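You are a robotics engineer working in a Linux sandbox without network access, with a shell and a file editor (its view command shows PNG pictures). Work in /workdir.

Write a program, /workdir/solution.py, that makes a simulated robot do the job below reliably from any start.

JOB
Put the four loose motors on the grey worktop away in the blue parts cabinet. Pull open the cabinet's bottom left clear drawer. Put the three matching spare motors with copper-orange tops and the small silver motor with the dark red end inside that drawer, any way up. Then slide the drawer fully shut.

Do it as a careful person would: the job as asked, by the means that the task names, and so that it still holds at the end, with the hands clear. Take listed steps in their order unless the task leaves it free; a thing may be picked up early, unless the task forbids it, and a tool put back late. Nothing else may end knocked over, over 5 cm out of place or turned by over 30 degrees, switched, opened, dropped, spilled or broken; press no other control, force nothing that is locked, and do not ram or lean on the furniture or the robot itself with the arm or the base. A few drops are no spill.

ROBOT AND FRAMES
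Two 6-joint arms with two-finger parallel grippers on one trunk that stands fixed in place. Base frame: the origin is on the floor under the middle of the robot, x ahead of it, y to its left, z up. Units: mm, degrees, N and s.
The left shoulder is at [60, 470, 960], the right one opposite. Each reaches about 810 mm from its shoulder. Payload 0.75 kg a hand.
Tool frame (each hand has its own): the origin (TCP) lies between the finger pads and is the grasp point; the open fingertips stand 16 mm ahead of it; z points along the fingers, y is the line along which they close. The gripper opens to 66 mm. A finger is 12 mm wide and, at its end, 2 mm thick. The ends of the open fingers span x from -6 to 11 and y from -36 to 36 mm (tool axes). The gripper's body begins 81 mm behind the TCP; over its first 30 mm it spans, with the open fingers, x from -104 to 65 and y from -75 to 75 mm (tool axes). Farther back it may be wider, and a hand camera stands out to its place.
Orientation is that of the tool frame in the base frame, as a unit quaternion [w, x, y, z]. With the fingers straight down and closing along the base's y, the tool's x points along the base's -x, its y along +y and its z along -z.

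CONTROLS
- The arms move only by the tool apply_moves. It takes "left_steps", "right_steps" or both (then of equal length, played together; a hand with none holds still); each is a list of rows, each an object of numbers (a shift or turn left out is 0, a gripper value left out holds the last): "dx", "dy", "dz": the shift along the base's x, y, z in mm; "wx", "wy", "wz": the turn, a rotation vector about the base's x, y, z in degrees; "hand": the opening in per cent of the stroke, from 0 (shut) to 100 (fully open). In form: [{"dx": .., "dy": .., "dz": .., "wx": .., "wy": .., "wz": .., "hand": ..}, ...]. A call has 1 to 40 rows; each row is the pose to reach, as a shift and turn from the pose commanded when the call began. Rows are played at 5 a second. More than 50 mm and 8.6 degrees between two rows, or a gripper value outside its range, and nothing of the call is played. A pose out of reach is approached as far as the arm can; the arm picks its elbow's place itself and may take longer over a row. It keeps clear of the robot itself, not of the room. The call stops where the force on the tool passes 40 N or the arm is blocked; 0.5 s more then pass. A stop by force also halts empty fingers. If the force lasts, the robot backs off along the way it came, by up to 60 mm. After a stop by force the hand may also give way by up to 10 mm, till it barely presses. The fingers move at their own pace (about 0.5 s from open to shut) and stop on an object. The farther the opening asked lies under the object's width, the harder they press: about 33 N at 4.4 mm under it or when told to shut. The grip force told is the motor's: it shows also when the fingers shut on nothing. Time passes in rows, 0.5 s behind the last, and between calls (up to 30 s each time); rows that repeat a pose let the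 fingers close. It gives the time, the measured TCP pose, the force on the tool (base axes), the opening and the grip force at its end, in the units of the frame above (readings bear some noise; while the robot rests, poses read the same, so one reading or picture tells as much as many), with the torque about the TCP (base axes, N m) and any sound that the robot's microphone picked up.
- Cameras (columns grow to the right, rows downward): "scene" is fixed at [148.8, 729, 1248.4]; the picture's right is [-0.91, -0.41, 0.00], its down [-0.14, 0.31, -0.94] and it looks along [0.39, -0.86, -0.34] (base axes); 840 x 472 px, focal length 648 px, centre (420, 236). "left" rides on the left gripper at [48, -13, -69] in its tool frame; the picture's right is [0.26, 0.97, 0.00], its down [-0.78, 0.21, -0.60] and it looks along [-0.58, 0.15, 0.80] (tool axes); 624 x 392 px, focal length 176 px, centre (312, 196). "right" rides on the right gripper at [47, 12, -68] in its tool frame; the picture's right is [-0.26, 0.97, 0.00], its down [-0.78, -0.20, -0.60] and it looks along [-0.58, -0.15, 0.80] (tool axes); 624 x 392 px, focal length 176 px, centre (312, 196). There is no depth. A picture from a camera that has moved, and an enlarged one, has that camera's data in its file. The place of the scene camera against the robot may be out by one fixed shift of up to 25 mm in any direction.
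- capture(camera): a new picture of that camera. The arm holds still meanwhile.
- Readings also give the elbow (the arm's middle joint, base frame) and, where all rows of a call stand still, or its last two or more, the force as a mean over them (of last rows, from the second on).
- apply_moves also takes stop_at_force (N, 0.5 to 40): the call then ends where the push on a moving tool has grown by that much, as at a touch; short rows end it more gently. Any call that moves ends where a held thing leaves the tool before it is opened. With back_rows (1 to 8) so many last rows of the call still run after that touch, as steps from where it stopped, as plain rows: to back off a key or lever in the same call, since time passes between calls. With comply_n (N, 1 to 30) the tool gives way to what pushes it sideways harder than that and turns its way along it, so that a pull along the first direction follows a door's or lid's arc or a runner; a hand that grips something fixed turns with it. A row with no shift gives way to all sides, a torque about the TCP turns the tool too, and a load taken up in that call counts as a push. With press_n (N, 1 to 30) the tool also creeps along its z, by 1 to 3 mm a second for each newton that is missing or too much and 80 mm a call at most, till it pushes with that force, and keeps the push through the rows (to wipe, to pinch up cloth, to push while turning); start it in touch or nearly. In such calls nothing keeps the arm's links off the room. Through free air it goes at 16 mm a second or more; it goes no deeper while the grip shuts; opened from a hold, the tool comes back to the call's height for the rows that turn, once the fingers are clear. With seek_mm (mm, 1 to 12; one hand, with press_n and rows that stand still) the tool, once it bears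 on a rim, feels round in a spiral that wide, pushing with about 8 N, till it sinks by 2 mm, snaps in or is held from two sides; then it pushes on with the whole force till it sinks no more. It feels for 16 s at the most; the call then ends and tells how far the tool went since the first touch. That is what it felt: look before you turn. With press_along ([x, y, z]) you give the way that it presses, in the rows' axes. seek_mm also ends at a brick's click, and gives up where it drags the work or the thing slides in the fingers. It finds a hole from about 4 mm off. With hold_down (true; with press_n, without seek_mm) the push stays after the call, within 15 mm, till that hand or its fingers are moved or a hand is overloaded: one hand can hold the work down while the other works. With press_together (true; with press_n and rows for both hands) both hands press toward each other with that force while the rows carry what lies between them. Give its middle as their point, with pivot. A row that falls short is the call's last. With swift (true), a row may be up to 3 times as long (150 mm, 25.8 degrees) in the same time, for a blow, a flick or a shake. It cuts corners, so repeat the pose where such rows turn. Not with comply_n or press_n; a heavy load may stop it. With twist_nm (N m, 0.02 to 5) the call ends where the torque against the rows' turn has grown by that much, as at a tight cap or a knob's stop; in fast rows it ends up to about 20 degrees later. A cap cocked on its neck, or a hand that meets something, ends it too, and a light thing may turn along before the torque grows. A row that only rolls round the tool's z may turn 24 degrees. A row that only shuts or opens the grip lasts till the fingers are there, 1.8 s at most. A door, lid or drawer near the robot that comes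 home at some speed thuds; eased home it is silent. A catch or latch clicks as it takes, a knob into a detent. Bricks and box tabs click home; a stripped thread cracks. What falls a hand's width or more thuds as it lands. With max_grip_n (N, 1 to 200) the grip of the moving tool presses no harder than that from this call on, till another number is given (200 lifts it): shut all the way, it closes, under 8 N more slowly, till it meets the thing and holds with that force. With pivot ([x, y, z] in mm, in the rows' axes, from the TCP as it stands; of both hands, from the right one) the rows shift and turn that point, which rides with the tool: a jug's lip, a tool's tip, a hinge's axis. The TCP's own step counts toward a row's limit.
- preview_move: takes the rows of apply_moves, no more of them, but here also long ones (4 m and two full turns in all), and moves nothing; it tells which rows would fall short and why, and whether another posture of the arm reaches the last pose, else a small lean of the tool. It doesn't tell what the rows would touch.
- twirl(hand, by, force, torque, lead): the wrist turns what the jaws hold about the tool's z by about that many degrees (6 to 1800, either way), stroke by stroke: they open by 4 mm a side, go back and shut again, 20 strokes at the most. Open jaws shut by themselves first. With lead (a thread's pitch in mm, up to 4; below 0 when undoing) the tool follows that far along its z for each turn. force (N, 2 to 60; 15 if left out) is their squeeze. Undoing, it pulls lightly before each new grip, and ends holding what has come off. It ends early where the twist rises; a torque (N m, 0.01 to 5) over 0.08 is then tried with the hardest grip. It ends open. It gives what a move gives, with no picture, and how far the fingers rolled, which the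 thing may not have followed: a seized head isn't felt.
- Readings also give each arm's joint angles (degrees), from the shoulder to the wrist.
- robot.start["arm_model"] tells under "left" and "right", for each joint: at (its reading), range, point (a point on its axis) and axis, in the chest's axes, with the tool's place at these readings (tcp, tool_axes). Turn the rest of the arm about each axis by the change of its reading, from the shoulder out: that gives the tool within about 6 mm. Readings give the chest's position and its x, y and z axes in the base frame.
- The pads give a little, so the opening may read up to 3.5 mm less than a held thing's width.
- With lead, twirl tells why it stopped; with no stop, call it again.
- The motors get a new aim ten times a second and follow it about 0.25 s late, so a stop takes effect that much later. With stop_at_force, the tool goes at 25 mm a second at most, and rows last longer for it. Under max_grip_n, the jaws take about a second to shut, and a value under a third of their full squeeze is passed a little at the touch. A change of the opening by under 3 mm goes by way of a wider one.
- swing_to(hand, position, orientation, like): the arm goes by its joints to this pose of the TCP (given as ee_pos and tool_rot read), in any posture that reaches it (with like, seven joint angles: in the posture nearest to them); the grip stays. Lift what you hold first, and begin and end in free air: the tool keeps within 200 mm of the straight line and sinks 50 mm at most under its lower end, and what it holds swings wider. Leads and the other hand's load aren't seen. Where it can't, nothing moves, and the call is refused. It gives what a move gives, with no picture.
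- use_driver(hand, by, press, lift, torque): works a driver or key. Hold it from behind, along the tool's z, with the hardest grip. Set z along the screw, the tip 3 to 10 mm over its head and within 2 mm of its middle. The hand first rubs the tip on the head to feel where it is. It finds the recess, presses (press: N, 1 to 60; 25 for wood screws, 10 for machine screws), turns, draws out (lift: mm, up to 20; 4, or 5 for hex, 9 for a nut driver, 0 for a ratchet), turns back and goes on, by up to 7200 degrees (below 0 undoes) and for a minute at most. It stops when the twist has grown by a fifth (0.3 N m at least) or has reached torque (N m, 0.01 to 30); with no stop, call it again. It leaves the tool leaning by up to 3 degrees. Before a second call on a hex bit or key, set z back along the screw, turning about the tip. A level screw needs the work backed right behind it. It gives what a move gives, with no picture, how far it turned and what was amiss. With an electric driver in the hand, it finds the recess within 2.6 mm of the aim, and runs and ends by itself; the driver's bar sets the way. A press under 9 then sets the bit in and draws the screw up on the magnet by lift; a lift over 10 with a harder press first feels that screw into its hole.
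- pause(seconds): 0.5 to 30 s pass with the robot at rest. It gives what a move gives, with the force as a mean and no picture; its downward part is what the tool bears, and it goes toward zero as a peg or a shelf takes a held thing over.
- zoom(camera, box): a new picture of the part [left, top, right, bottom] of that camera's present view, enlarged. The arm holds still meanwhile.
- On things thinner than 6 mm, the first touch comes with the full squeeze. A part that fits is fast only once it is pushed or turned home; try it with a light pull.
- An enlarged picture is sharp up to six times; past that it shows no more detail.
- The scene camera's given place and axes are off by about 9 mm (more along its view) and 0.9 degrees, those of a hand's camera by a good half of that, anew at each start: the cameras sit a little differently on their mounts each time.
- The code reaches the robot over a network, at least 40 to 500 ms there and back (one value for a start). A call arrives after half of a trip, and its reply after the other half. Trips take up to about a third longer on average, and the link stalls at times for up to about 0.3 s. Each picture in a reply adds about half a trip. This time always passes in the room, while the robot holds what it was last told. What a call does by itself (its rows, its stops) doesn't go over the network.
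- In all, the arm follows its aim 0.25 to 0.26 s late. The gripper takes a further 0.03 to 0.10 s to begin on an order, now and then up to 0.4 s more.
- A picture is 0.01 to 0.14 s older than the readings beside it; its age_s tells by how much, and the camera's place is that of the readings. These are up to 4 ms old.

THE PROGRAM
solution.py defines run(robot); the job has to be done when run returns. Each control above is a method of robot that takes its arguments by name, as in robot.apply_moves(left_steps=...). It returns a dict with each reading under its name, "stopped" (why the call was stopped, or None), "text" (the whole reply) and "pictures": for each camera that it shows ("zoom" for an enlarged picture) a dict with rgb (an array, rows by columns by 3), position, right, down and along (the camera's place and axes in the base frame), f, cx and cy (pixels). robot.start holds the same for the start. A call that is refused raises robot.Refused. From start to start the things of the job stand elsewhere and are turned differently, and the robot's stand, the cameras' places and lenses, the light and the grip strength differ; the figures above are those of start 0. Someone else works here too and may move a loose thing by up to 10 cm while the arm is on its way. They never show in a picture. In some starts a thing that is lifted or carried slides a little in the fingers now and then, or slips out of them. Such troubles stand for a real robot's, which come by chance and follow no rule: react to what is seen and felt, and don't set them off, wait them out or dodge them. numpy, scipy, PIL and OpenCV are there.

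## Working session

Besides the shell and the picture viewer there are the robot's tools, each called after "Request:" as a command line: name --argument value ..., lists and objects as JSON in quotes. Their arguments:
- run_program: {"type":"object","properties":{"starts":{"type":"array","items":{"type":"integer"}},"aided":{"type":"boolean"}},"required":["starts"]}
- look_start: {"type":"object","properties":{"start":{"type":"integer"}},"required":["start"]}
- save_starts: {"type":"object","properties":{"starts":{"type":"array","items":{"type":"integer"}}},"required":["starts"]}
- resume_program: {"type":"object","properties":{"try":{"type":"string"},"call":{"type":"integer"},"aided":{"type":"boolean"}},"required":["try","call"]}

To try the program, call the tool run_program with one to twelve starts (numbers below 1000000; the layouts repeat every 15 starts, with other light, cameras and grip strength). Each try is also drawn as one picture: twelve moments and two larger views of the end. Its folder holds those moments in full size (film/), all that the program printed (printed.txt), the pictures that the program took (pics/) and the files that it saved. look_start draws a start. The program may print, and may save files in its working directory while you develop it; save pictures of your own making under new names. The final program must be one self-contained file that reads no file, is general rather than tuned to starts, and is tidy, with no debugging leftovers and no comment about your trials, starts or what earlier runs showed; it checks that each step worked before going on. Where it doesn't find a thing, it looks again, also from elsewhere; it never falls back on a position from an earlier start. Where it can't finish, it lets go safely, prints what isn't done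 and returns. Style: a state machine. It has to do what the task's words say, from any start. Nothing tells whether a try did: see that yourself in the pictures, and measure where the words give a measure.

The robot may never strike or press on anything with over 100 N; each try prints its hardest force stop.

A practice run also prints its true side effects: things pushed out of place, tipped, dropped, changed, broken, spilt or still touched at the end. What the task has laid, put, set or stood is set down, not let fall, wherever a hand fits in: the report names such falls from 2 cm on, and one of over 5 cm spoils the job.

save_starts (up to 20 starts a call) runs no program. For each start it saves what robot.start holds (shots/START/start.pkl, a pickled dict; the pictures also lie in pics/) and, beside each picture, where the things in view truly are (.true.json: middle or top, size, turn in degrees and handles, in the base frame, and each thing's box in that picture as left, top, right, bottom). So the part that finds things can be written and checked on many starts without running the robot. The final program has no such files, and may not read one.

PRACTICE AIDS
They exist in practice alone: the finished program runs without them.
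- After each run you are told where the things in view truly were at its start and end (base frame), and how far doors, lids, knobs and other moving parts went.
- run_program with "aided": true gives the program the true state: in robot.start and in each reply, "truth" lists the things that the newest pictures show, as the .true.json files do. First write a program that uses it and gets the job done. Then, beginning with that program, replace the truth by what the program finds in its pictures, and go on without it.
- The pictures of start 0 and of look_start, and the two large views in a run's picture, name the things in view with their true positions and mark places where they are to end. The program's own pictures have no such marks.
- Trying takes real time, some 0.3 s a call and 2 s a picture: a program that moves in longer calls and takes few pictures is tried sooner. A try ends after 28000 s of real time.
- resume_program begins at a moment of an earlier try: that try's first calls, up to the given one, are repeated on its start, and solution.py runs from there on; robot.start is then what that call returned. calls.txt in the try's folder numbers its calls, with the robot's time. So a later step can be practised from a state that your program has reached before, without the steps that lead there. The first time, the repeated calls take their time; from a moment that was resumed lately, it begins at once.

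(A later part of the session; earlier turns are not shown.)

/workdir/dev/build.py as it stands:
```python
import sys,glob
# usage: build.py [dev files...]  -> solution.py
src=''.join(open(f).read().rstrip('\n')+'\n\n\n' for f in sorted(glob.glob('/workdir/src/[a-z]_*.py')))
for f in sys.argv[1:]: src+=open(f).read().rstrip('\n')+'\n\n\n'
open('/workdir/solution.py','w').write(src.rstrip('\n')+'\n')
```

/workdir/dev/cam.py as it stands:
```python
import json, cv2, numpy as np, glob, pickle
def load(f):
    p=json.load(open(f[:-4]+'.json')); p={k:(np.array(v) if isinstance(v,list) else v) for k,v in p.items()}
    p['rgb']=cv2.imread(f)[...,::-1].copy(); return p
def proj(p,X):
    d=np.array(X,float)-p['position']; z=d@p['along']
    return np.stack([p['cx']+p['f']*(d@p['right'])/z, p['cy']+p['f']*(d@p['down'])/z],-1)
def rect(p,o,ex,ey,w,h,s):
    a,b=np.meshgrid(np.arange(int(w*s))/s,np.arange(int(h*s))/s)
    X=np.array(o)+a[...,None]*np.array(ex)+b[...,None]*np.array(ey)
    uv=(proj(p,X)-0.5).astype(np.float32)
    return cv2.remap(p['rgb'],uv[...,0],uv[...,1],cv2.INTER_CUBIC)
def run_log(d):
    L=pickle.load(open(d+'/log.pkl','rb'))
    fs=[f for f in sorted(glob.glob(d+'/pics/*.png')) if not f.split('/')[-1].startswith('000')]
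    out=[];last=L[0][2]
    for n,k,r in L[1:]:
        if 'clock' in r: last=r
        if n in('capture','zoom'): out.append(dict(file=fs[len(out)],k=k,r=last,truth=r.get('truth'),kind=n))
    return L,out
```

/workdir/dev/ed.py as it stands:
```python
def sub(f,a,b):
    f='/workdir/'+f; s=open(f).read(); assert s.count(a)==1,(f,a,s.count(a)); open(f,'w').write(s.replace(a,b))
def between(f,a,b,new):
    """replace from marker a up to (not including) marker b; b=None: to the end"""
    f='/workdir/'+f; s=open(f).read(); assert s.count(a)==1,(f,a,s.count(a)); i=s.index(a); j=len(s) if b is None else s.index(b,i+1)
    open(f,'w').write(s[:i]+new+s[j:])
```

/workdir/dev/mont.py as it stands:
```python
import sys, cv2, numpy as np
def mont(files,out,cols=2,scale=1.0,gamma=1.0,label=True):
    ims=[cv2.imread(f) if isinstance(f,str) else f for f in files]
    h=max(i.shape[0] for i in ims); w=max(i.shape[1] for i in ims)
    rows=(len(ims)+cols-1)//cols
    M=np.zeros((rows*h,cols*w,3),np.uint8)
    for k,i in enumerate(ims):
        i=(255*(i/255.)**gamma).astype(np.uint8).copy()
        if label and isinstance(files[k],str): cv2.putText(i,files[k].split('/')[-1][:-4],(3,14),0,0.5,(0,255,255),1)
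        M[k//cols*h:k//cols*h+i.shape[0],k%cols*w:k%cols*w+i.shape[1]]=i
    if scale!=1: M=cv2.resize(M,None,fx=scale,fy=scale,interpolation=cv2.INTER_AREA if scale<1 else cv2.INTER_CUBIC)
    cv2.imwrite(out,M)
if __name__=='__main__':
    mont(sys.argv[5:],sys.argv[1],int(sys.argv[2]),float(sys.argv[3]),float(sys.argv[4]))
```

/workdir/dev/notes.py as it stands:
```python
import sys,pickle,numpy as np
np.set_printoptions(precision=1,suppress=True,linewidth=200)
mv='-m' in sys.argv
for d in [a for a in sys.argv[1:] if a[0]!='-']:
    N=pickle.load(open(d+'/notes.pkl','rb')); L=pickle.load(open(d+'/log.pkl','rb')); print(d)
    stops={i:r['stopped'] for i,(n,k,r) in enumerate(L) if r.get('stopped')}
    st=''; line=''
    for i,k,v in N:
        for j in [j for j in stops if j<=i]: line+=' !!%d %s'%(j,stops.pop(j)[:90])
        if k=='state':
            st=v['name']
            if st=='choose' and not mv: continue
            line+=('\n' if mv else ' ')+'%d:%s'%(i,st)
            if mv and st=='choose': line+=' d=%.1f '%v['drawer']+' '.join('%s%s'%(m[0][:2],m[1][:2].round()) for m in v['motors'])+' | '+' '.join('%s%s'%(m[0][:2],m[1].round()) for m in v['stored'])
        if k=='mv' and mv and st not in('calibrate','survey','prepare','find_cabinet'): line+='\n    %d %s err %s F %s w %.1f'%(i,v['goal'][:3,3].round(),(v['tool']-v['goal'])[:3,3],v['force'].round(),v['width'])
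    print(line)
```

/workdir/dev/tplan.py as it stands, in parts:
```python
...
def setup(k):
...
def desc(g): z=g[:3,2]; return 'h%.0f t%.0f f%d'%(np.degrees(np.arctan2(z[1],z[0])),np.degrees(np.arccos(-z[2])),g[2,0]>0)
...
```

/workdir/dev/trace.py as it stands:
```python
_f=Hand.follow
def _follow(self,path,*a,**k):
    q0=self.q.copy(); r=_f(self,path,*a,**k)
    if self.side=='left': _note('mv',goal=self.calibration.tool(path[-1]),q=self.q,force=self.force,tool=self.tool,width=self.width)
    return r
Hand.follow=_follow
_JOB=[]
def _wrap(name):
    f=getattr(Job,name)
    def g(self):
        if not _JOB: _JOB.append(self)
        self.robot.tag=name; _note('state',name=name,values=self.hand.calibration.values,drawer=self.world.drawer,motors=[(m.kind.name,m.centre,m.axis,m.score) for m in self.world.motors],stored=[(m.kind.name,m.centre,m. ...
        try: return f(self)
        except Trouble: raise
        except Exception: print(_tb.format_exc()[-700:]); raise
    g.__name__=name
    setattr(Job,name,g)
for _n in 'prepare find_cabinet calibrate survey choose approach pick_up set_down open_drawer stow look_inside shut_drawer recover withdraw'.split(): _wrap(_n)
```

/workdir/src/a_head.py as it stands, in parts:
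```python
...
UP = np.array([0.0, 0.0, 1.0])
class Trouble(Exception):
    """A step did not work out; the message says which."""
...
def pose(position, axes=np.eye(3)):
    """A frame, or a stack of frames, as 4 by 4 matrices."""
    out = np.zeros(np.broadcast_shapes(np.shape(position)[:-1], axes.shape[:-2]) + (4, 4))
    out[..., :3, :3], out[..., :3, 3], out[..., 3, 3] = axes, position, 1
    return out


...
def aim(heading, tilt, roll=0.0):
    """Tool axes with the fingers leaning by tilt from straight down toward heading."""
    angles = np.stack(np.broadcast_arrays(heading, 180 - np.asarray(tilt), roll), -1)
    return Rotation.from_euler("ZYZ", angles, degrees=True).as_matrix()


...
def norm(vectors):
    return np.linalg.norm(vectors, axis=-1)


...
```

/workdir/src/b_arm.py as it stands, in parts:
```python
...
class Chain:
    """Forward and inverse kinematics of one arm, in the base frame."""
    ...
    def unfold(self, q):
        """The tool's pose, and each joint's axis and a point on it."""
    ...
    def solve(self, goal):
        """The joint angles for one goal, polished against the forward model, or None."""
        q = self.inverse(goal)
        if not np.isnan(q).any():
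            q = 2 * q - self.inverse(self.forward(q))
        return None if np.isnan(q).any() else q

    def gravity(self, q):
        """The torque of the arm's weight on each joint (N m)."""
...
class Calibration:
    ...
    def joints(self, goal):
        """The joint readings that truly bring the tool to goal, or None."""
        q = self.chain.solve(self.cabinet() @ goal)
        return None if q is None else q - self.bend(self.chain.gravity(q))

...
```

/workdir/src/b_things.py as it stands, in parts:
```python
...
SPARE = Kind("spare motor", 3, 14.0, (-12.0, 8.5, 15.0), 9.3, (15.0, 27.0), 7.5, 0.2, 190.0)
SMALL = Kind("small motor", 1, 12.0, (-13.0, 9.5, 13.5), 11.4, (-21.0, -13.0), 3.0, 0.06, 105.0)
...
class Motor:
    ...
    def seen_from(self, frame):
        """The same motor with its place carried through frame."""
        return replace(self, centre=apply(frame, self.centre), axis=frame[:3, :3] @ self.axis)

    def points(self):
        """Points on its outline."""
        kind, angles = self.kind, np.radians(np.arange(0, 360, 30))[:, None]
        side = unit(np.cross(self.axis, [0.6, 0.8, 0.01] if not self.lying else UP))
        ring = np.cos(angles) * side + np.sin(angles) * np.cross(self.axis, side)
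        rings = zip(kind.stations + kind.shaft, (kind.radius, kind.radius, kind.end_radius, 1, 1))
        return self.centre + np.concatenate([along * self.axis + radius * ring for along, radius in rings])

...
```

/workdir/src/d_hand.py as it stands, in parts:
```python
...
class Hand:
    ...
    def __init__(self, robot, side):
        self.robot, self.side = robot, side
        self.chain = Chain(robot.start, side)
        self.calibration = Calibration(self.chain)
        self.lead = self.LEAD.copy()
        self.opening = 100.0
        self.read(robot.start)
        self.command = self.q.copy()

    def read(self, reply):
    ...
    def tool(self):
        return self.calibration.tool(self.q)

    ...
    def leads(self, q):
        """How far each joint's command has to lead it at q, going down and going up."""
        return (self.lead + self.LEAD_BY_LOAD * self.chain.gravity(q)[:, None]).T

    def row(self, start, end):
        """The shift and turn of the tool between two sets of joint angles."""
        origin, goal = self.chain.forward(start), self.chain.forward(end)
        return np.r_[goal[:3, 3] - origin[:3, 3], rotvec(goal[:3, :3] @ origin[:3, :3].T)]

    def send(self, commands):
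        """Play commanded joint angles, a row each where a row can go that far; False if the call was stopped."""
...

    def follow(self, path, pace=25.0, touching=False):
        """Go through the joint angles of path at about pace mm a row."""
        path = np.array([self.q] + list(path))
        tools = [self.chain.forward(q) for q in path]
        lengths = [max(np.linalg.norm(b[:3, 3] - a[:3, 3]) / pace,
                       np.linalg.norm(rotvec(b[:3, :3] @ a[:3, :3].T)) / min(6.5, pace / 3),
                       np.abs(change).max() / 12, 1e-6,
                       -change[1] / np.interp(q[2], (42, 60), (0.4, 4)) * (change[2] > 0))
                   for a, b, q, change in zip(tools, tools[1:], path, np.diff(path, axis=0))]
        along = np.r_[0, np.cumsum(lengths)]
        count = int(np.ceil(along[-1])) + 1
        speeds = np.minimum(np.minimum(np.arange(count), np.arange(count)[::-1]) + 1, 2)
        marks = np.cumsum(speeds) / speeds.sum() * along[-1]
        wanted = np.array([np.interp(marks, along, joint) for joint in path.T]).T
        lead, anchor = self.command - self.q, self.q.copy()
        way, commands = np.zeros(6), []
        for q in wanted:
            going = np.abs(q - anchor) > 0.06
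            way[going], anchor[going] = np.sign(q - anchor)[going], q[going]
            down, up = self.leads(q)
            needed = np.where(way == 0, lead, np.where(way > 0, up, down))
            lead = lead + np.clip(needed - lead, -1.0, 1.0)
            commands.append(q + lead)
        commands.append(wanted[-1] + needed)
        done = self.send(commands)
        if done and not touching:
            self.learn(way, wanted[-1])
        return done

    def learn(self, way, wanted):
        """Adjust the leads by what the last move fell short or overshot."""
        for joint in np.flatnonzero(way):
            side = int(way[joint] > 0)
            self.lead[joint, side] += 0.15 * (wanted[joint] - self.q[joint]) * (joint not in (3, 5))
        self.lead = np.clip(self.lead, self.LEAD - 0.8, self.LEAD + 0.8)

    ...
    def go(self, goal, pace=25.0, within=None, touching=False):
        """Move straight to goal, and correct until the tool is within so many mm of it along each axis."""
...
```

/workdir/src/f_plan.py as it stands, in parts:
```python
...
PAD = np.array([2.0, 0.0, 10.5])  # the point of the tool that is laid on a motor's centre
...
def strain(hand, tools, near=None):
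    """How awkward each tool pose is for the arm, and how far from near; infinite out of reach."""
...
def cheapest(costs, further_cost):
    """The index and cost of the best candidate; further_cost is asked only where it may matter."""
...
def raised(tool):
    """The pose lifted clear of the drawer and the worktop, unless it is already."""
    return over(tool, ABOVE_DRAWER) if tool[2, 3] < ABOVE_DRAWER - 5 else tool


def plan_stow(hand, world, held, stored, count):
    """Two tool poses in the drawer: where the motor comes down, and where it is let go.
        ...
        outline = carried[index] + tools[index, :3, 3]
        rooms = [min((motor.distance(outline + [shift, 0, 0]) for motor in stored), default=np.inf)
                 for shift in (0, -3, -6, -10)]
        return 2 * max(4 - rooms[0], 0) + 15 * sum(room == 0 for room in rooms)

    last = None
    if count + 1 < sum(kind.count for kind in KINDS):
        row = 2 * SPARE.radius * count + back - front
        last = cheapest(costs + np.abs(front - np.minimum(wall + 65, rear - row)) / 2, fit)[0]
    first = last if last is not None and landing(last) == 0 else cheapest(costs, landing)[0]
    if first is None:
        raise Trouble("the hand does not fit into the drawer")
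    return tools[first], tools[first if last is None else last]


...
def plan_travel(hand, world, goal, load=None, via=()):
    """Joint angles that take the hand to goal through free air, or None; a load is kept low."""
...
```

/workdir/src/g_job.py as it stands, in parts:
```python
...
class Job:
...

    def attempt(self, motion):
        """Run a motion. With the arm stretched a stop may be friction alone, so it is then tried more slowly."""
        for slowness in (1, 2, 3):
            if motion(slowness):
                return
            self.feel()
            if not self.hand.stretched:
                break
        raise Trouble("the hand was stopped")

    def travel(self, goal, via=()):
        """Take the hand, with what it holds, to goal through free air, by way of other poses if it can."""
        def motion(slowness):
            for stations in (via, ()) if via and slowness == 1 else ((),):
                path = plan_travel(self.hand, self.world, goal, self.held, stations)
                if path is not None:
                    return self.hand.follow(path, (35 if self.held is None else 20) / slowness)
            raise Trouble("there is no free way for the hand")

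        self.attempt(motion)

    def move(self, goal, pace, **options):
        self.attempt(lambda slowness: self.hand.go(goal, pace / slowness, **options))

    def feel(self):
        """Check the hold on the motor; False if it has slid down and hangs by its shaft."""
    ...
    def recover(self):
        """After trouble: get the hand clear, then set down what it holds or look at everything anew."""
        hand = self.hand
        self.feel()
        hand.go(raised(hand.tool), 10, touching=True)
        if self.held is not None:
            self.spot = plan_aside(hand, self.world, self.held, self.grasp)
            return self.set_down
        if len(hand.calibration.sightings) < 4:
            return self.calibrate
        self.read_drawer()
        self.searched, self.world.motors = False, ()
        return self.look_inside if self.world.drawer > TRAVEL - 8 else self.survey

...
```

```bash
cd /workdir; python3 - <<'EOF'
import sys; sys.path.insert(0,'dev')
from ed import *
between('src/d_hand.py','    def follow(self','    def learn(','''    def paced(self, path, pace):
        """Joint angles along path, about pace mm apart, and closer at its ends and where the stretched arm draws in."""
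        path = np.array([self.q, *path])
        lengths = [max(*norm(self.row(q, q + change).reshape(2, 3)) / [pace, min(6.5, pace / 3)],
                       np.abs(change).max() / 12, 1e-6,
                       -change[1] / np.interp(q[2] - self.stretch, (0, 12), (1, 4)) * (change[2] > 0))
                   for q, change in zip(path, np.diff(path, axis=0))]
        along = np.r_[0, np.cumsum(lengths)]
        count = int(np.ceil(along[-1])) + 1
        speeds = np.minimum(np.minimum(np.arange(count), np.arange(count)[::-1]) + 1, 2)
        marks = np.cumsum(speeds) / speeds.sum() * along[-1]
        return np.array([np.interp(marks, along, joint) for joint in path.T]).T

    def in_turns(self, before, q, lead):
        """Commands that raise the shoulder and then fold the elbow; together, their friction would read as a blow."""
        slack, fold = self.leads(q).mean(0), q[2] - before[2]
        first, second = q + lead, q + lead
        first[2], first[4], second[1] = before[2] + slack[2], first[4] + fold, q[1] + slack[1]
        return [first, first, second, second]

    def follow(self, path, pace=25.0, touching=False):
        """Go through the joint angles of path at about pace mm a row; False if the hand was stopped."""
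        wanted = self.paced(path, pace)
        lead, mark = self.command - self.q, self.q.copy()
        way, commands = np.zeros(6), []
        for before, q in zip([self.q, *wanted], wanted):
            going = np.abs(q - mark) > 0.06
            way[going], mark[going] = np.sign(q - mark)[going], q[going]
            down, up = self.leads(q)
            needed = np.where(way == 0, lead, np.where(way > 0, up, down))
            lead = lead + np.clip(needed - lead, -1.0, 1.0)
            commands += self.in_turns(before, q, lead) if q[2] < self.stretch and way[1] < 0 < way[2] else [q + lead]
        done = self.send(commands + [wanted[-1] + needed])
        if done and not touching:
            self.learn(way, wanted[-1])
        if not done and self.stretched:
            self.stretch = max(self.stretch, self.q[2] + 4)
        return done

''')
sub('src/d_hand.py','''        self.opening = 100.0
''','''        self.stretch = 48.0  # the elbow's angle below which it takes turns with the shoulder
        self.opening = 100.0
''')
sub('src/g_job.py','''        hand.go(raised(hand.tool), 10, touching=True)
        if self.held is not None:
            self.spot''','''        self.move(raised(hand.tool), 10, touching=True)
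        if self.held is not None:
            self.spot''')
sub('src/g_job.py','for slowness in (1, 2, 3):','for slowness in (1, 2, 3, 3):')
EOF
grep -n "force\b" src/*.py | head; python3 dev/build.py dev/trace.py dev/wrap.py; python3 dev/t28.py
```

```text
src/d_hand.py:29:        self.force = np.array(reply[side + "_force"])
```

Request:
run_program --starts '[31,38,32]'

```text
start 31: the program ran to its end; ended at 441 s after 238 calls; force stops 9, the hardest at 40 N; side effects: none; picture: runs/015_start31/film.png
truly, at the start (base frame, mm): bottom left parts cabinet drawer middle [765.0, 155.0, 820.0], slid to 0.0 (shut 0.0, open 125.0); spare motor middle [393.0, 158.0, 799.0], turned 116.0 degrees; spare motor middle [414.0, -3.0, 799.0], turned -68.0 degrees; spare motor middle [466.0, 24.0, 799.0], turned 107.0 degrees; small brushed motor middle [501.0, -35.0, 792.0], turned -90.0 degrees; pen pot middle [470.0, -170.0, 829.0], turned -90.0 degrees; kitchen scale tare button middle [318.0, 364.0, 769.0], slid to -0.0 (shut 0.0, open 2.0); pencil middle [548.0, -60.0, 784.0], turned -78.0 degrees; kitchen scale middle [400.0, 425.0, 759.0], turned -86.0 degrees
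truly, at the end (base frame, mm): bottom left parts cabinet drawer middle [765.0, 155.0, 820.0], slid to -0.0 (shut 0.0, open 125.0); spare motor middle [766.0, 154.0, 836.0], turned 133.0 degrees; bottom left parts cabinet drawer inside top [767.0, 155.0, 792.0], turned -90.0 degrees; spare motor middle [736.0, 158.0, 806.0], turned 84.0 degrees; small brushed motor middle [706.0, 143.0, 806.0], turned -47.0 degrees; pencil middle [548.0, -60.0, 784.0], turned -78.0 degrees; top left parts cabinet drawer middle [765.0, 155.0, 1015.0], slid to 0.0 (shut 0.0, open 125.0); top second parts cabinet drawer middle [765.0, 58.0, 1015.0], slid to 0.0 (shut 0.0, open 125.0); middle left parts cabinet drawer middle [765.0, 155.0, 917.0], slid to 0.0 (shut 0.0, open 125.0); middle second parts cabinet drawer middle [765.0, 58.0, 917.0], slid to 0.0 (shut 0.0, open 125.0); pen pot middle [470.0, -170.0, 829.0], turned -90.0 degrees; top third parts cabinet drawer middle [765.0, -39.0, 1015.0], slid to 0.0 (shut 0.0, open 125.0); kitchen scale tare button middle [318.0, 364.0, 769.0], slid to -0.0 (shut 0.0, open 2.0); middle third parts cabinet drawer middle [765.0, -39.0, 917.0], slid to 0.0 (shut 0.0, open 125.0); small servo middle [747.0, 56.0, 806.0], turned -80.0 degrees; bottom second parts cabinet drawer middle [765.0, 58.0, 820.0], slid to 0.0 (shut 0.0, open 125.0)
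truly, parts that move: bottom left parts cabinet drawer slides from 0 (shut) to 125 (open) mm: 0 at the start, 0 to 124.8 on the way, -0 at the end; kitchen scale tare button slides from 0 (shut) to 2 (open) mm: -0 at the start, -0 to -0 on the way, -0 at the end; top left parts cabinet drawer slides from 0 (shut) to 125 (open) mm: 0 at the start, 0 to 0 on the way, 0 at the end; top second parts cabinet drawer slides from 0 (shut) to 125 (open) mm: 0 at the start, 0 to 0 on the way, 0 at the end; middle left parts cabinet drawer slides from 0 (shut) to 125 (open) mm: 0 at the start, 0 to 0 on the way, 0 at the end; middle second parts cabinet drawer slides from 0 (shut) to 125 (open) mm: 0 at the start, 0 to 0 on the way, 0 at the end; top third parts cabinet drawer slides from 0 (shut) to 125 (open) mm: 0 at the start, 0 to 0 on the way, 0 at the end; middle third parts cabinet drawer slides from 0 (shut) to 125 (open) mm: 0 at the start, 0 to 0 on the way, 0 at the end
Trouble in stow: the hand was stopped
Trouble in recover: the hand was stopped
Done: four motors in the drawer, the drawer shut.

start 38: the program ran to its end; ended at 307 s after 178 calls; force stops 0; side effects: none; picture: runs/015_start38/film.png
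truly, at the start (base frame, mm): bottom left parts cabinet drawer middle [765.0, 256.0, 820.0], slid to 0.0 (shut 0.0, open 125.0); spare motor middle [474.0, 276.0, 799.0], turned -105.0 degrees; bottom left parts cabinet drawer inside top [766.0, 256.0, 792.0], turned -90.0 degrees; spare motor middle [397.0, -33.0, 799.0], turned -4.0 degrees; spare motor middle [492.0, 129.0, 799.0], turned 171.0 degrees; small brushed motor middle [478.0, 56.0, 792.0], turned 4.0 degrees; pen pot middle [470.0, -70.0, 829.0], turned -90.0 degrees; pencil middle [553.0, 40.0, 784.0], turned -78.0 degrees; kitchen scale tare button middle [318.0, 464.0, 769.0], slid to -0.0 (shut 0.0, open 2.0)
truly, at the end (base frame, mm): bottom left parts cabinet drawer middle [765.0, 256.0, 820.0], slid to -0.0 (shut 0.0, open 125.0); spare motor middle [789.0, 257.0, 812.0], turned -98.0 degrees; bottom left parts cabinet drawer inside top [767.0, 256.0, 792.0], turned -90.0 degrees; spare motor middle [762.0, 257.0, 812.0], turned 22.0 degrees; spare motor middle [816.0, 259.0, 812.0], turned -178.0 degrees; small brushed motor middle [733.0, 250.0, 803.0], turned 92.0 degrees; pencil middle [553.0, 40.0, 784.0], turned -78.0 degrees; top left parts cabinet drawer middle [765.0, 256.0, 1015.0], slid to 0.0 (shut 0.0, open 125.0); top second parts cabinet drawer middle [765.0, 159.0, 1015.0], slid to 0.0 (shut 0.0, open 125.0); middle left parts cabinet drawer middle [765.0, 256.0, 917.0], slid to 0.0 (shut 0.0, open 125.0); middle second parts cabinet drawer middle [765.0, 159.0, 917.0], slid to 0.0 (shut 0.0, open 125.0); pen pot middle [470.0, -70.0, 829.0], turned -90.0 degrees; top third parts cabinet drawer middle [765.0, 62.0, 1015.0], slid to 0.0 (shut 0.0, open 125.0); middle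 third parts cabinet drawer middle [765.0, 62.0, 917.0], slid to 0.0 (shut 0.0, open 125.0); small servo middle [747.0, 157.0, 806.0], turned -80.0 degrees; bottom second parts cabinet drawer middle [765.0, 159.0, 820.0], slid to 0.0 (shut 0.0, open 125.0)
truly, parts that move: bottom left parts cabinet drawer slides from 0 (shut) to 125 (open) mm: 0 at the start, 0 to 124.8 on the way, -0 at the end; kitchen scale tare button slides from 0 (shut) to 2 (open) mm: -0 at the start, -0 to -0 on the way, -0 at the end; top second parts cabinet drawer slides from 0 (shut) to 125 (open) mm: 0 at the start, 0 to 0 on the way, 0 at the end; top third parts cabinet drawer slides from 0 (shut) to 125 (open) mm: 0 at the start, 0 to 0 on the way, 0 at the end; top left parts cabinet drawer slides from 0 (shut) to 125 (open) mm: 0 at the start, 0 to 0 on the way, 0 at the end; middle second parts cabinet drawer slides from 0 (shut) to 125 (open) mm: 0 at the start, 0 to 0 on the way, 0 at the end; middle left parts cabinet drawer slides from 0 (shut) to 125 (open) mm: 0 at the start, 0 to 0 on the way, 0 at the end; middle third parts cabinet drawer slides from 0 (shut) to 125 (open) mm: 0 at the start, 0 to 0 on the way, 0 at the end
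Done: four motors in the drawer, the drawer shut.

start 32: the program ran to its end; ended at 350 s after 206 calls; force stops 0; side effects: none; picture: runs/015_start32/film.png
truly, at the start (base frame, mm): bottom left parts cabinet drawer middle [715.0, 105.0, 820.0], slid to 0.0 (shut 0.0, open 125.0); spare motor middle [396.0, 129.0, 799.0], turned -4.0 degrees; spare motor middle [408.0, 32.0, 799.0], turned 179.0 degrees; spare motor middle [485.0, 141.0, 799.0], turned 145.0 degrees; small brushed motor middle [486.0, 71.0, 792.0], turned -174.0 degrees; bench brush middle [250.0, 540.0, 764.0], turned -80.0 degrees; kitchen scale tare button middle [268.0, 314.0, 769.0], slid to -0.0 (shut 0.0, open 2.0); sprung minus contact middle [368.0, 499.0, 776.0], slid to -0.0 (shut 0.0, open 5.0); kitchen scale middle [350.0, 375.0, 759.0], turned -86.0 degrees; battery tin middle [49.0, 609.0, 774.0], turned -90.0 degrees; test button middle [413.0, 493.0, 771.0], slid to -0.0 (shut 0.0, open 3.0); cell tester middle [400.0, 520.0, 765.0], turned -99.0 degrees; battery pack middle [395.0, 620.0, 764.0], turned 13.0 degrees; aa battery middle [494.0, 500.0, 757.0], turned -70.0 degrees; pen pot middle [420.0, -220.0, 829.0], turned -90.0 degrees; battery pack middle [425.0, 680.0, 764.0], turned -4.0 degrees
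truly, at the end (base frame, mm): bottom left parts cabinet drawer middle [715.0, 105.0, 820.0], slid to -0.0 (shut 0.0, open 125.0); spare motor middle [715.0, 107.0, 812.0], turned 4.0 degrees; bottom left parts cabinet drawer inside top [716.0, 105.0, 792.0], turned -90.0 degrees; spare motor middle [770.0, 103.0, 812.0], turned -169.0 degrees; spare motor middle [743.0, 103.0, 812.0], turned 161.0 degrees; small brushed motor middle [685.0, 102.0, 803.0], turned -87.0 degrees; pencil middle [550.0, 36.0, 784.0], turned -78.0 degrees; pen pot middle [420.0, -220.0, 829.0], turned -90.0 degrees; top left parts cabinet drawer middle [715.0, 105.0, 1015.0], slid to 0.0 (shut 0.0, open 125.0); top second parts cabinet drawer middle [715.0, 8.0, 1015.0], slid to 0.0 (shut 0.0, open 125.0); middle left parts cabinet drawer middle [715.0, 105.0, 917.0], slid to 0.0 (shut 0.0, open 125.0); middle second parts cabinet drawer middle [715.0, 8.0, 917.0], slid to 0.0 (shut 0.0, open 125.0); top third parts cabinet drawer middle [715.0, -89.0, 1015.0], slid to 0.0 (shut 0.0, open 125.0); kitchen scale tare button middle [268.0, 314.0, 769.0], slid to -0.0 (shut 0.0, open 2.0); middle third parts cabinet drawer middle [715.0, -89.0, 917.0], slid to 0.0 (shut 0.0, open 125.0); small servo middle [697.0, 6.0, 806.0], turned -80.0 degrees
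truly, parts that move: bottom left parts cabinet drawer slides from 0 (shut) to 125 (open) mm: 0 at the start, 0 to 124.8 on the way, -0 at the end; kitchen scale tare button slides from 0 (shut) to 2 (open) mm: -0 at the start, -0 to -0 on the way, -0 at the end; sprung minus contact slides from 0 (shut) to 5 (open) mm: -0 at the start, -0 to -0 on the way, -0 at the end; test button slides from 0 (shut) to 3 (open) mm: -0 at the start, -0 to -0 on the way, -0 at the end; top second parts cabinet drawer slides from 0 (shut) to 125 (open) mm: 0 at the start, 0 to 0 on the way, 0 at the end; middle left parts cabinet drawer slides from 0 (shut) to 125 (open) mm: 0 at the start, 0 to 0 on the way, 0 at the end; middle second parts cabinet drawer slides from 0 (shut) to 125 (open) mm: 0 at the start, 0 to 0 on the way, 0 at the end; top third parts cabinet drawer slides from 0 (shut) to 125 (open) mm: 0 at the start, 0 to 0 on the way, 0 at the end
Done: four motors in the drawer, the drawer shut.
```

```bash
cd /workdir; python3 dev/notes.py runs/015_start31 | sed 's/stopped in row \([0-9]*\) (left hand): the force on the tool passed its limit at \([0-9]*\) N (the readings/r\1/g'; cat > dev/jc.py <<'EOF'
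import pickle,numpy as np,sys
L=pickle.load(open(sys.argv[1]+'/log.pkl','rb')); a,b=map(int,sys.argv[2].split('-'))
for i in range(a,b+1):
    n,k,r=L[i]
    if n in('apply_moves','swing_to'): print(i,n[:5],k['tag'][:5],'w%.1f'%r['left_width'],np.round(r['left_force']),np.round(r['left_ee_pos']),np.array(r['left_joint angles'])[[0,1,3,4,5]],len(k.get('left_steps',[])),(r['stopped'] or '')[8:17])
EOF
python3 dev/jc.py runs/015_start31 80-102
```

```text
runs/015_start31
 0:prepare 5:find_cabinet 9:calibrate 37:survey 50:open_drawer 67:approach 76:pick_up 80:stow !!85 r8 !!87 stopped in row 12 (left hand): the force on the tool passed its limit at 40 N (the reading !!89 stopped in row 12 (left hand): the force on the tool passed its limit at 40 N (the reading !!91 r8 92:recover !!93 r3 !!95 r3 !!97 r8 !!99 stopped in row 15 (left hand): the force on the tool passed its limit at 40 N (the reading 100:recover !!101 r5 111:look_inside 115:survey 129:approach 138:pick_up 140:stow 150:look_inside 154:approach 163:pick_up 167:stow 174:look_inside 178:approach 188:pick_up 190:stow 195:look_inside 200:survey 214:shut_drawer 236:withdraw
80 apply pick_ w25.9 [ 0. -1. -9.] [440. -18. 848.] [ 55.2  50.   53.9 -11.4  59.4] 6 
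81 apply stow w25.9 [-24.  16.  -2.] [616. 153. 908.] [ 33.6  48.7  46.1 -14.2  63.2] 22 
82 apply stow w25.9 [-19.  12.   0.] [625. 154. 876.] [ 32.9  52.4  45.3 -14.2  60.6] 6 
83 apply stow w25.9 [-25.  15.   3.] [640. 155. 823.] [ 32.1  59.8  40.8 -14.3  57.6] 10 
84 apply stow w29.1 [-2. -0.  5.] [642. 154. 823.] [ 32.1  59.9  40.8 -14.4  57. ] 3 
85 apply stow w29.2 [ 1. -1. -0.] [637. 154. 824.] [ 32.4  59.   42.3 -14.6  57.1] 40 in row 8 
86 swing stow w29.2 [12. -8. -1.] [638. 154. 824.] [ 32.4  59.   42.3 -14.7  56.8] 0 
87 apply stow w29.2 [-3.  3. -3.] [636. 154. 825.] [ 32.4  58.9  42.2 -14.5  57.7] 40 in row 12
88 swing stow w29.2 [-8.  6. -5.] [636. 154. 825.] [ 32.4  58.9  42.2 -14.2  57.7] 0 
89 apply stow w29.2 [-0.  1. -2.] [634. 154. 827.] [ 32.5  58.6  42.3 -14.4  58.1] 40 in row 12
90 swing stow w29.2 [ 18. -12.  -1.] [635. 154. 827.] [ 32.5  58.6  42.3 -14.5  58. ] 0 
91 apply stow w29.6 [-2.  1. -2.] [634. 154. 828.] [ 32.5  58.5  42.4 -14.6  58.2] 40 in row 8 
92 swing stow w29.6 [ 17. -12.  -0.] [634. 154. 828.] [ 32.5  58.5  42.4 -14.6  58.2] 0 
93 apply recov w29.6 [2. 0. 0.] [634. 154. 828.] [ 32.5  58.4  42.6 -14.6  58.1] 36 in row 3 
94 swing recov w29.6 [ 17. -12.   1.] [634. 154. 828.] [ 32.5  58.4  42.6 -14.7  57.9] 0 
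95 apply recov w29.6 [-0.  1. -2.] [634. 154. 828.] [ 32.5  58.2  42.9 -14.7  57.8] 40 in row 3 
96 swing recov w29.6 [-10.   8.  -4.] [634. 154. 828.] [ 32.5  58.2  42.8 -14.3  57.9] 0 
97 apply recov w29.6 [ 1.  0. -2.] [634. 154. 829.] [ 32.5  58.1  43.1 -14.5  57.7] 40 in row 8 
98 swing recov w29.6 [-13.   8.  -9.] [634. 154. 829.] [ 32.5  58.   43.2 -14.4  57.5] 0 
99 apply recov w29.7 [-2.  2. -1.] [632. 155. 832.] [ 32.6  57.8  42.9 -14.4  58.5] 40 in row 15
100 swing recov w29.7 [ 19. -12.  -1.] [633. 155. 832.] [ 32.6  57.9  42.7 -14.4  58.6] 0 
101 apply recov w29.7 [-2.  3. -3.] [632. 155. 832.] [ 32.6  57.4  43.8 -14.5  57.8] 32 in row 5 
102 swing recov w29.7 [12. -8. -1.] [632. 154. 832.] [ 32.6  57.4  43.8 -14.7  57.6] 0 
```

```bash
cd /workdir/dev; cat > t29.py <<'EOF'
from lib import *
np.set_printoptions(precision=2,suppress=True,linewidth=200)
d=sys.argv[1]; L=pickle.load(open(d+'/log.pkl','rb')); ch=Chain(L[0][2],'left'); T=[]
a,b=map(int,sys.argv[2].split('-'))
for i,(n,k,r) in enumerate(L):
    if n not in('apply_moves','swing_to') or 'left_steps' not in k and k.get('hand')!='left': continue
    w,x,y,z=r['left_tool_rot']; q=ch.solve(pose(r['left_ee_pos'],Rotation.from_quat([x,y,z,w]).as_matrix())); tool,ax,pt=ch.unfold(q)
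    J=np.r_[np.cross(ax,(tool[:3,3]-pt)/1000).T,ax.T]; tau=J.T@np.r_[r['left_force'],r['left_moment']]; T.append(np.r_[tau,ch.gravity(q)])
    if a<=i<=b:
        s=''
        if n=='swing_to':
            w,x,y,z=k['orientation']; c=ch.solve(pose(k['position'],Rotation.from_quat([x,y,z,w]).as_matrix())); s='lead %s'%(c-q)
        print(i,n[:5],'F%5.0f'%(np.sign(r['left_force'][0])*norm(np.array(r['left_force']))),tau,s)
        Jb=J; g=ch.gravity(q)
T=np.array(T); print('pctl',np.percentile(T[:,:6],[3,97],axis=0)); print('N per Nm (x)',np.linalg.inv(Jb.T)[0],'grav',g)
EOF
python3 t29.py ../runs/015_start31 81-102;python3 t29.py ../runs/015_start38 81-82; python3 t29.py ../runs/013_start16 81-82
```

```text
81 apply F  -29 [-1.11  2.78  6.53  0.18  5.19 -0.01] 
82 apply F  -23 [-0.86  1.94  5.19  0.16  4.54  0.01] 
83 apply F  -29 [-0.89  2.41  6.12  0.24  5.52  0.06] 
84 apply F   -5 [ 0.76 -2.58 -1.07  0.07  0.27 -0.02] 
85 apply F    1 [-0.14  0.17 -0.04 -0.15  0.02  0.01] 
86 swing F   14 [ 0.55 -1.19 -2.9  -0.34 -2.37 -0.04] lead [-0.   -1.86 -0.46  0.17  0.21 -0.1 ]
87 apply F   -5 [-0.85  2.99  2.51 -0.11  1.48  0.01] 
88 swing F  -11 [-0.73  4.05  3.73  0.41  1.74  0.08] lead [ 0.01 -1.77 -0.58 -0.1   0.14  0.02]
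89 apply F   -3 [-0.58  2.39  1.79 -0.09  1.09  0.01] 
90 swing F   22 [ 0.84 -1.87 -4.33 -0.21 -3.33  0.04] lead [ 0.03 -1.84 -0.44 -0.12  0.08  0.07]
91 apply F   -3 [-0.15  1.98  1.62 -0.04  0.91 -0.  ] 
92 swing F   21 [ 0.86 -2.06 -4.31 -0.22 -3.2   0.03] lead [-0.01 -1.81 -0.54  0.11  0.17 -0.08]
93 apply F    2 [-0.8   0.39  0.23 -0.22  0.36  0.  ] 
94 swing F   21 [ 1.08 -2.46 -4.5  -0.23 -3.2   0.01] lead [ 0.06 -1.86 -0.39 -0.13  0.07  0.1 ]
95 apply F   -2 [-0.6   1.96  1.44 -0.    0.86  0.02] 
96 swing F  -14 [-1.3   4.55  4.73 -0.09  2.85 -0.03] lead [ 0.03 -1.83 -0.4  -0.22 -0.08  0.13]
97 apply F    2 [-0.72  1.83  1.24 -0.11  0.76  0.04] 
98 swing F  -18 [-0.45  7.52  6.55  0.33  3.04  0.02] lead [ 0.01 -1.72 -0.67 -0.09  0.18  0.01]
99 apply F   -3 [-0.49  1.68  1.54  0.05  1.07  0.02] 
100 swing F   22 [ 1.09 -1.83 -4.5  -0.12 -3.59 -0.01] lead [ 0.01 -1.91 -0.26 -0.02 -0.09  0.04]
101 apply F   -4 [-1.16  2.68  2.29 -0.19  1.42 -0.01] 
102 swing F   15 [ 0.53 -1.13 -3.07 -0.47 -2.57 -0.06] lead [ 0.02 -1.94 -0.22 -0.03 -0.1   0.05]
pctl [[-1.49 -3.16 -6.01 -0.49 -5.33 -0.07]
 [ 1.53  4.99  6.3   0.46  5.12  0.11]]
N per Nm (x) [-0.93  5.03 -9.89  1.15  4.47 -2.5 ] grav [ 0.   10.17  4.11  0.12  0.21 -0.  ]
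pctl [[-0.95 -3.71 -5.54 -0.61 -4.56 -0.1 ]
 [ 1.39  4.7   6.88  0.5   4.94  0.09]]
81 apply F    8 [-0.2   4.54  2.4   0.14  0.    0.03] 
pctl [[-1.73 -3.15 -6.2  -0.42 -5.7  -0.09]
 [ 1.54  4.93  6.27  0.43  5.21  0.1 ]]
N per Nm (x) [-1.01  4.72 -8.74  0.56  3.78 -1.79] grav [ 0.    9.57  4.14  0.09  0.17 -0.  ]Traceback (most recent call last):
  File "/workdir/dev/t29.py", line 15, in <module>
    T=np.array(T); print('pctl',np.percentile(T[:,:6],[3,97],axis=0)); print('N per Nm (x)',np.linalg.inv(Jb.T)[0],'grav',g)
                                                                                                          ^^
NameError: name 'Jb' is not defined. Did you mean: 'Job'?
```

```bash
cd /workdir; cat > dev/stops.py <<'EOF'
import pickle,numpy as np,sys,os
for d in sys.argv[1:]:
    if not os.path.exists(d+'/log.pkl'): continue
    L=pickle.load(open(d+'/log.pkl','rb')); prev=None; ok=[];bad=[]
    for i,(n,k,r) in enumerate(L):
        if n!='apply_moves' or 'left_steps' not in k: continue
        q=r['left_joint angles']
        if r['stopped'] and 'force' in r['stopped']: bad.append('%s:%.0f'%(k['tag'][:4],q[3]))
        elif prev is not None and prev[3]<50 and q[3]>prev[3]+3: ok.append('%s:%.0f'%(k['tag'][:4],prev[3]))
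        prev=q
    if ok or bad: print(d[5:],'ok',' '.join(ok),'| STOP',' '.join(bad))
EOF
python3 dev/stops.py runs/009* runs/01*
```

```text
009_start13 ok stow:48 look:48 | STOP stow:64
010_start0 ok stow:45 | STOP stow:68
010_start1 ok cali:31 surv:48 stow:47 appr:46 stow:28 stow:36 stow:41 reco:44 surv:46 surv:49 | STOP stow:50
010_start9 ok appr:50 | STOP shut:86 shut:86 shut:86 shut:86 shut:86
011_start14 ok stow:40 | STOP 
011_start2 ok cali:34 surv:48 surv:47 stow:40 stow:45 stow:40 look:50 stow:33 stow:40 look:34 surv:47 surv:48 surv:48 surv:46 | STOP 
011_start4 ok surv:48 stow:47 look:46 surv:48 surv:48 | STOP 
012_start0 ok stow:46 stow:45 | STOP 
012_start1 ok cali:31 surv:49 stow:41 appr:45 stow:35 stow:41 stow:41 appr:46 stow:41 stow:45 stow:49 surv:49 | STOP 
012_start9 ok stow:38 | STOP 
013_start16 ok surv:48 stow:45 appr:46 stow:37 stow:42 stow:41 appr:46 stow:37 stow:42 appr:45 reco:32 surv:46 reco:33 surv:40 appr:44 stow:17 stow:30 surv:2 | STOP stow:46 open:97
013_start18 ok stow:43 stow:47 look:41 | STOP 
013_start20 ok surv:49 appr:40 surv:50 surv:44 shut:50 | STOP 
013_start21 ok open:47 shut:47 | STOP 
013_start22 ok reco:50 surv:49 surv:31 surv:45 shut:45 | STOP 
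013_start23 ok stow:41 stow:46 look:38 | STOP stow:50
014_start24 ok stow:46 | STOP 
014_start25 ok appr:49 shut:48 | STOP 
014_start28 ok shut:47 | STOP 
014_start29 ok appr:50 stow:42 | STOP 
014_start30 ok stow:47 stow:46 | STOP 
014_start31 ok cali:31 reco:40 surv:46 stow:36 stow:41 stow:42 appr:45 stow:37 stow:42 appr:45 stow:35 stow:40 look:35 surv:46 shut:50 | STOP stow:42 stow:43 stow:43 reco:44 reco:43 reco:40
015_start31 ok cali:32 reco:42 surv:46 stow:36 stow:41 stow:40 appr:46 stow:44 appr:46 stow:33 stow:40 look:33 surv:46 | STOP stow:42 stow:42 stow:42 stow:42 reco:43 reco:43 reco:43 reco:43 reco:44
015_start32 ok cali:36 stow:38 stow:43 stow:47 stow:38 stow:44 stow:44 look:39 | STOP 
015_start38 ok stow:46 stow:43 stow:46 look:41 | STOP 
```

```bash
cd /workdir; python3 dev/jc.py runs/014_start31 131-136; python3 dev/jc.py runs/014_start31 154-159; python3 dev/jc.py runs/014_start31 176-182;echo; python3 dev/jc.py runs/015_start31 141-150; python3 dev/jc.py runs/015_start31 168-174;  python3 dev/jc.py runs/015_start31 191-196; python3 dev/notes.py -m runs/015_start31 | grep choose | cut -c1-200
```

```text
131 apply stow w26.2 [-8.  5.  2.] [614. 154. 909.] [32.6 53.4 35.5 -9.8 73.5] 19 
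132 apply stow w26.2 [-3.  2.  4.] [613. 154. 875.] [32.6 53.8 41.2 -9.8 67.7] 6 
133 apply stow w26.2 [-0.  1.  5.] [612. 155. 828.] [ 32.6  56.1  45.8 -10.5  60.9] 9 
134 apply stow w26.2 [-23.  16.   2.] [639. 155. 823.] [ 32.2  59.5  41.7 -14.6  56.9] 8 
135 apply stow w29.3 [-25.  15.   2.] [640. 154. 823.] [ 32.2  59.6  41.5 -14.3  56.9] 3 
136 apply stow w30.2 [11. -7. -5.] [616. 154. 907.] [ 33.5  49.   45.6 -14.2  63.7] 18 
154 apply stow w25.8 [-26.  17.  -3.] [612. 155. 909.] [32.6 52.8 36.7 -9.6 73. ] 14 
155 apply stow w25.8 [ 2. -1.  5.] [612. 154. 873.] [32.6 53.6 41.9 -9.7 67.1] 6 
156 apply stow w25.8 [-20.  14.   3.] [611. 154. 824.] [ 32.7  56.5  45.5 -10.3  61.4] 9 
157 apply stow w25.8 [ 4. -3.  2.] [636. 153. 822.] [ 32.5  58.5  43.8 -14.7  55.6] 7 
158 apply stow w29.4 [-22.  14.   1.] [637. 154. 822.] [ 32.4  58.6  43.5 -14.7  55.9] 3 
159 apply stow w30.0 [ 9. -5. -6.] [618. 153. 913.] [ 33.5  48.6  45.6 -14.2  63.4] 13 
176 apply stow w21.5 [-25.  16.  -1.] [614. 154. 910.] [32.6 53.3 35.4 -9.7 73.5] 26 
177 apply stow w21.5 [ 2. -2.  5.] [614. 153. 875.] [32.6 54.4 40.  -9.8 68.2] 6 
178 apply stow w21.5 [ 31. -21.  -2.] [614. 153. 873.] [32.6 54.4 40.4 -9.8 67.9] 4 
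179 apply stow w21.4 [ 2. -2.  7.] [614. 154. 834.] [ 32.6  56.2  44.4 -10.5  62.2] 8 
180 apply stow w30.6 [-2.  2. -0.] [614. 154. 834.] [ 32.6  56.2  44.4 -10.5  62.2] 3 
181 apply stow w30.6 [ 3. -2. -9.] [614. 154. 911.] [32.6 53.8 34.3 -9.7 74.6] 10 
182 apply look_ w65.9 [11. -7. -5.] [615. 154. 916.] [32.6 53.  35.  -9.6 73.8] 3 

141 apply stow w26.4 [-28.  18.  -4.] [614. 154. 909.] [32.6 53.4 35.6 -9.6 73.4] 19 
142 apply stow w26.4 [-13.   9.   2.] [612. 155. 871.] [ 32.6  54.8  40.  -10.   68.7] 6 
143 apply stow w26.4 [ 23. -15.  -3.] [611. 152. 868.] [32.9 54.7 40.6 -9.9 68. ] 9 
144 apply stow w26.4 [ 2. -1. -9.] [611. 155. 870.] [32.6 54.  41.6 -9.8 67.8] 9 
145 apply stow w26.4 [ 29. -18.  -1.] [615. 152. 882.] [32.6 53.4 40.9 -9.8 67.3] 3 
146 apply stow w26.4 [ 2. -1.  9.] [614. 151. 834.] [ 32.8  56.1  44.8 -10.5  61.2] 10 
147 apply stow w26.4 [-23.  15.   4.] [643. 152. 834.] [ 32.2  59.1  40.6 -14.5  57.1] 8 
148 apply stow w29.6 [-5.  4. -1.] [645. 154. 834.] [ 32.1  59.1  40.5 -14.6  57.2] 3 
149 apply stow w30.2 [12. -7. -2.] [619. 156. 891.] [ 33.2  50.1  46.7 -14.1  61.9] 40 
150 apply stow w30.2 [ 0.  1. -7.] [615. 155. 909.] [ 33.5  48.4  46.5 -13.9  63.6] 9 
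168 apply stow w26.1 [-14.   7.   1.] [612. 155. 906.] [ 33.7  47.9  47.9 -14.3  62.9] 14 
169 apply stow w26.1 [-1.  2.  5.] [614. 154. 874.] [ 33.6  49.9  50.4 -15.1  58.4] 6 
170 apply stow w26.1 [ 1. -1.  6.] [615. 154. 850.] [ 33.6  51.2  52.5 -15.7  54.7] 6 
171 apply stow w25.8 [-21.  13.  10.] [640. 150. 843.] [ 32.6  56.8  43.7 -15.   55.6] 9 
172 apply stow w30.7 [10. -5.  2.] [641. 153. 843.] [ 32.3  56.8  43.6 -15.1  55.7] 3 
173 apply stow w30.8 [10. -6. -1.] [613. 155. 904.] [ 33.5  48.5  47.2 -14.1  63.1] 40 
174 apply stow w30.8 [ 2. -1. -8.] [613. 154. 907.] [ 33.7  48.3  47.  -14.2  63.5] 1 
191 apply stow w22.2 [ 5. -4.  5.] [605. 153. 908.] [32.7 54.5 33.  -8.1 77.6] 36 
192 apply stow w22.2 [ 5. -3.  6.] [605. 153. 872.] [32.5 54.6 39.6 -7.8 70.9] 15 
193 apply stow w22.2 [-1.  0.  5.] [604. 153. 852.] [32.5 55.  42.7 -8.  67.3] 5 
194 apply stow w29.9 [-14.   9.  -2.] [604. 154. 850.] [32.5 55.  43.  -8.  67. ] 3 
195 apply stow w29.9 [-7.  6.  2.] [606. 153. 913.] [32.6 54.  33.  -7.9 77.6] 8 
196 apply look_ w65.9 [ 3. -2. -0.] [605. 153. 911.] [32.6 54.1 33.3 -7.8 77.3] 3 
50:choose d=0.0 sp[-297.    2.] sp[-224. -132.] sp[-276. -158.] sm[-189. -190.] | 
67:choose d=124.4 sp[-297.    2.] sp[-224. -132.] sp[-276. -158.] sm[-189. -190.] | 
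115:choose d=124.5  | sp[-42.   1.  24.]
129:choose d=124.5 sp[-297.    3.] sp[-224. -131.] sm[-189. -190.] | sp[-42.   1.  24.]
154:choose d=124.5 sp[-297.    3.] sm[-189. -190.] | sp[-14.   2.  24.] sp[-54.   2.  26.]
178:choose d=124.5 sm[-189. -190.] | sp[-33.  -3.  24.] sp[-62.   2.  26.] sp[-42.  -4.  50.]
200:choose d=124.5  | sp[-36.  -3.  24.] sp[-65.   2.  26.] sm[-101.  -12.   26.]
214:choose d=124.5  | sp[-36.  -3.  24.] sp[-65.   2.  26.] sm[-101.  -12.   26.]
236:choose d=0.2  | sp[-36.  -3.  24.] sp[-65.   2.  26.] sm[-101.  -12.   26.]
```

```bash
cd /workdir; python3 - <<'EOF'
import sys; sys.path.insert(0,'dev')
from ed import *
between('src/d_hand.py','    def in_turns(self','    def follow(','')
sub('src/d_hand.py','np.interp(q[2] - self.stretch, (0, 12), (1, 4))','np.interp(q[2], (42, 60), (0.4, 4))')
sub('src/d_hand.py','''        for before, q in zip([self.q, *wanted], wanted):''','''        for q in wanted:''')
sub('src/d_hand.py','''            commands += self.in_turns(before, q, lead) if q[2] < self.stretch and way[1] < 0 < way[2] else [q + lead]''','''            commands.append(q + lead)''')
sub('src/d_hand.py','''        if not done and self.stretched:
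            self.stretch = max(self.stretch, self.q[2] + 4)
''','')
sub('src/d_hand.py','''        self.stretch = 48.0  # the elbow's angle below which it takes turns with the shoulder
''','')
sub('src/d_hand.py','''        self.force = np.array(reply[side + "_force"])
''','')
sub('dev/trace.py','force=self.force','force=np.array(self.reply["left_force"])')
between('src/g_job.py','    def attempt(self, motion):','    def move(self','''    def attempt(self, motion):
        """Run a motion. With the arm stretched a stop may be friction alone, so it goes on while the elbow folds."""
        hand, idle = self.hand, 0
        while idle < 3:
            elbow = hand.q[2]
            if motion():
                return
            self.feel()
            idle += 3 if not hand.stretched else hand.q[2] < elbow + 0.15
        raise Trouble("the hand was stopped")

    def travel(self, goal, via=()):
        """Take the hand, with what it holds, to goal through free air, by way of other poses if it can."""
        def motion():
            path = plan_travel(self.hand, self.world, goal, self.held, via) if via else None
            path = plan_travel(self.hand, self.world, goal, self.held) if path is None else path
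            if path is None:
                raise Trouble("there is no free way for the hand")
            return self.hand.follow(path, 35 if self.held is None else 20)

        self.attempt(motion)

''')
sub('src/g_job.py','self.attempt(lambda slowness: self.hand.go(goal, pace / slowness, **options))','self.attempt(lambda: self.hand.go(goal, pace, **options))')
sub('src/f_plan.py','''        last = cheapest(costs + np.abs(''','''        last = cheapest(costs + 4 * strain(hand, tools) + np.abs(''')
EOF
grep -n "self.reply" src/*.py; cat > dev/t30.py <<'EOF'
exec(open('/workdir/dev/tplan.py').read().split("if __name__")[0])
for k in (0,1,2,8):
    H,W=setup(k); st=[]; H.width=26; W.drawer=124.5; print(k)
    for n in range(4):
        m=Motor(SPARE,np.array([0,0,12.]),UP) if n<3 else Motor(SMALL,np.array([0,0,12.]),np.array([-1.,0,0])); ax=aim(0,19,180); held=m.seen_from(np.linalg.inv(pose(m.centre-ax@PAD,ax)))
        t0=time.time(); a,b=plan_stow(H,W,held,st,n); mm=held.seen_from(b)
        print('    ',a[:3,3],desc(a),'->',b[:3,3],desc(b),'fall %.0f q3 %.0f %.0f  %.1fs'%(mm.points()[:,2].min()-12,H.calibration.joints(a)[2],H.calibration.joints(b)[2],time.time()-t0))
        st=[Motor(SPARE,np.array([mm.centre[0]+28*i,0,24.]),UP) for i in range(n+1)]
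EOF
python3 dev/t30.py
```

```text
src/d_hand.py:29:        self.reply = reply
0
     [-48.   -0.   43.1] h0 t25 f1 -> [-48.   -0.   43.1] h0 t25 f1 fall 9 q3 72 72  0.2s
     [-80.   -0.   38.2] h-0 t13 f1 -> [-48.   -0.   43.1] h0 t25 f1 fall 9 q3 69 72  0.3s
     [-80.   -0.   38.2] h-0 t13 f1 -> [-52.   -0.   39.7] h0 t22 f1 fall 6 q3 69 70  0.3s
     [-88.   -0.   40.9] h-0 t1 f1 -> [-88.   -0.   40.9] h-0 t1 f1 fall 3 q3 57 57  0.4s
1
     [-48.   -0.   49.6] h0 t31 f1 -> [-48.   -0.   49.6] h0 t31 f1 fall 15 q3 48 48  0.1s
     [-76.   -0.   45.3] h0 t19 f1 -> [-48.   -0.   49.6] h0 t31 f1 fall 15 q3 42 48  1.4s
     [-76.   -0.   45.3] h0 t19 f1 -> [-54.   -0.   46.4] h0 t28 f1 fall 12 q3 42 46  1.7s
     [-58.   -0.   67.1] h0 t34 f1 -> [-58.   -0.   67.1] h0 t34 f1 fall 33 q3 56 56  2.4s
2
     [-48.   -0.   43.1] h0 t25 f1 -> [-48.   -0.   43.1] h0 t25 f1 fall 9 q3 45 45  0.1s
     [-78.   -0.   43.3] h-0 t16 f1 -> [-48.   -0.   43.1] h0 t25 f1 fall 9 q3 45 45  1.0s
     [-78.   -0.   43.3] h-0 t16 f1 -> [-52.   -0.   43.1] h0 t25 f1 fall 9 q3 45 47  1.2s
     [-78.   -0.   52.2] h-0 t16 f1 -> [-78.   -0.   52.2] h-0 t16 f1 fall 18 q3 44 44  2.2s
8
     [-48.   -0.   43.1] h0 t25 f1 -> [-48.   -0.   43.1] h0 t25 f1 fall 9 q3 64 64  0.1s
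     [-80.   -0.   38.2] h-0 t13 f1 -> [-48.   -0.   43.1] h0 t25 f1 fall 9 q3 60 64  0.3s
     [-80.   -0.   38.2] h-0 t13 f1 -> [-52.   -0.   39.7] h0 t22 f1 fall 6 q3 60 62  0.2s
     [-86.   -0.   40.3] h-0 t4 f1 -> [-86.   -0.   40.3] h-0 t4 f1 fall 3 q3 48 48  3.4s
```

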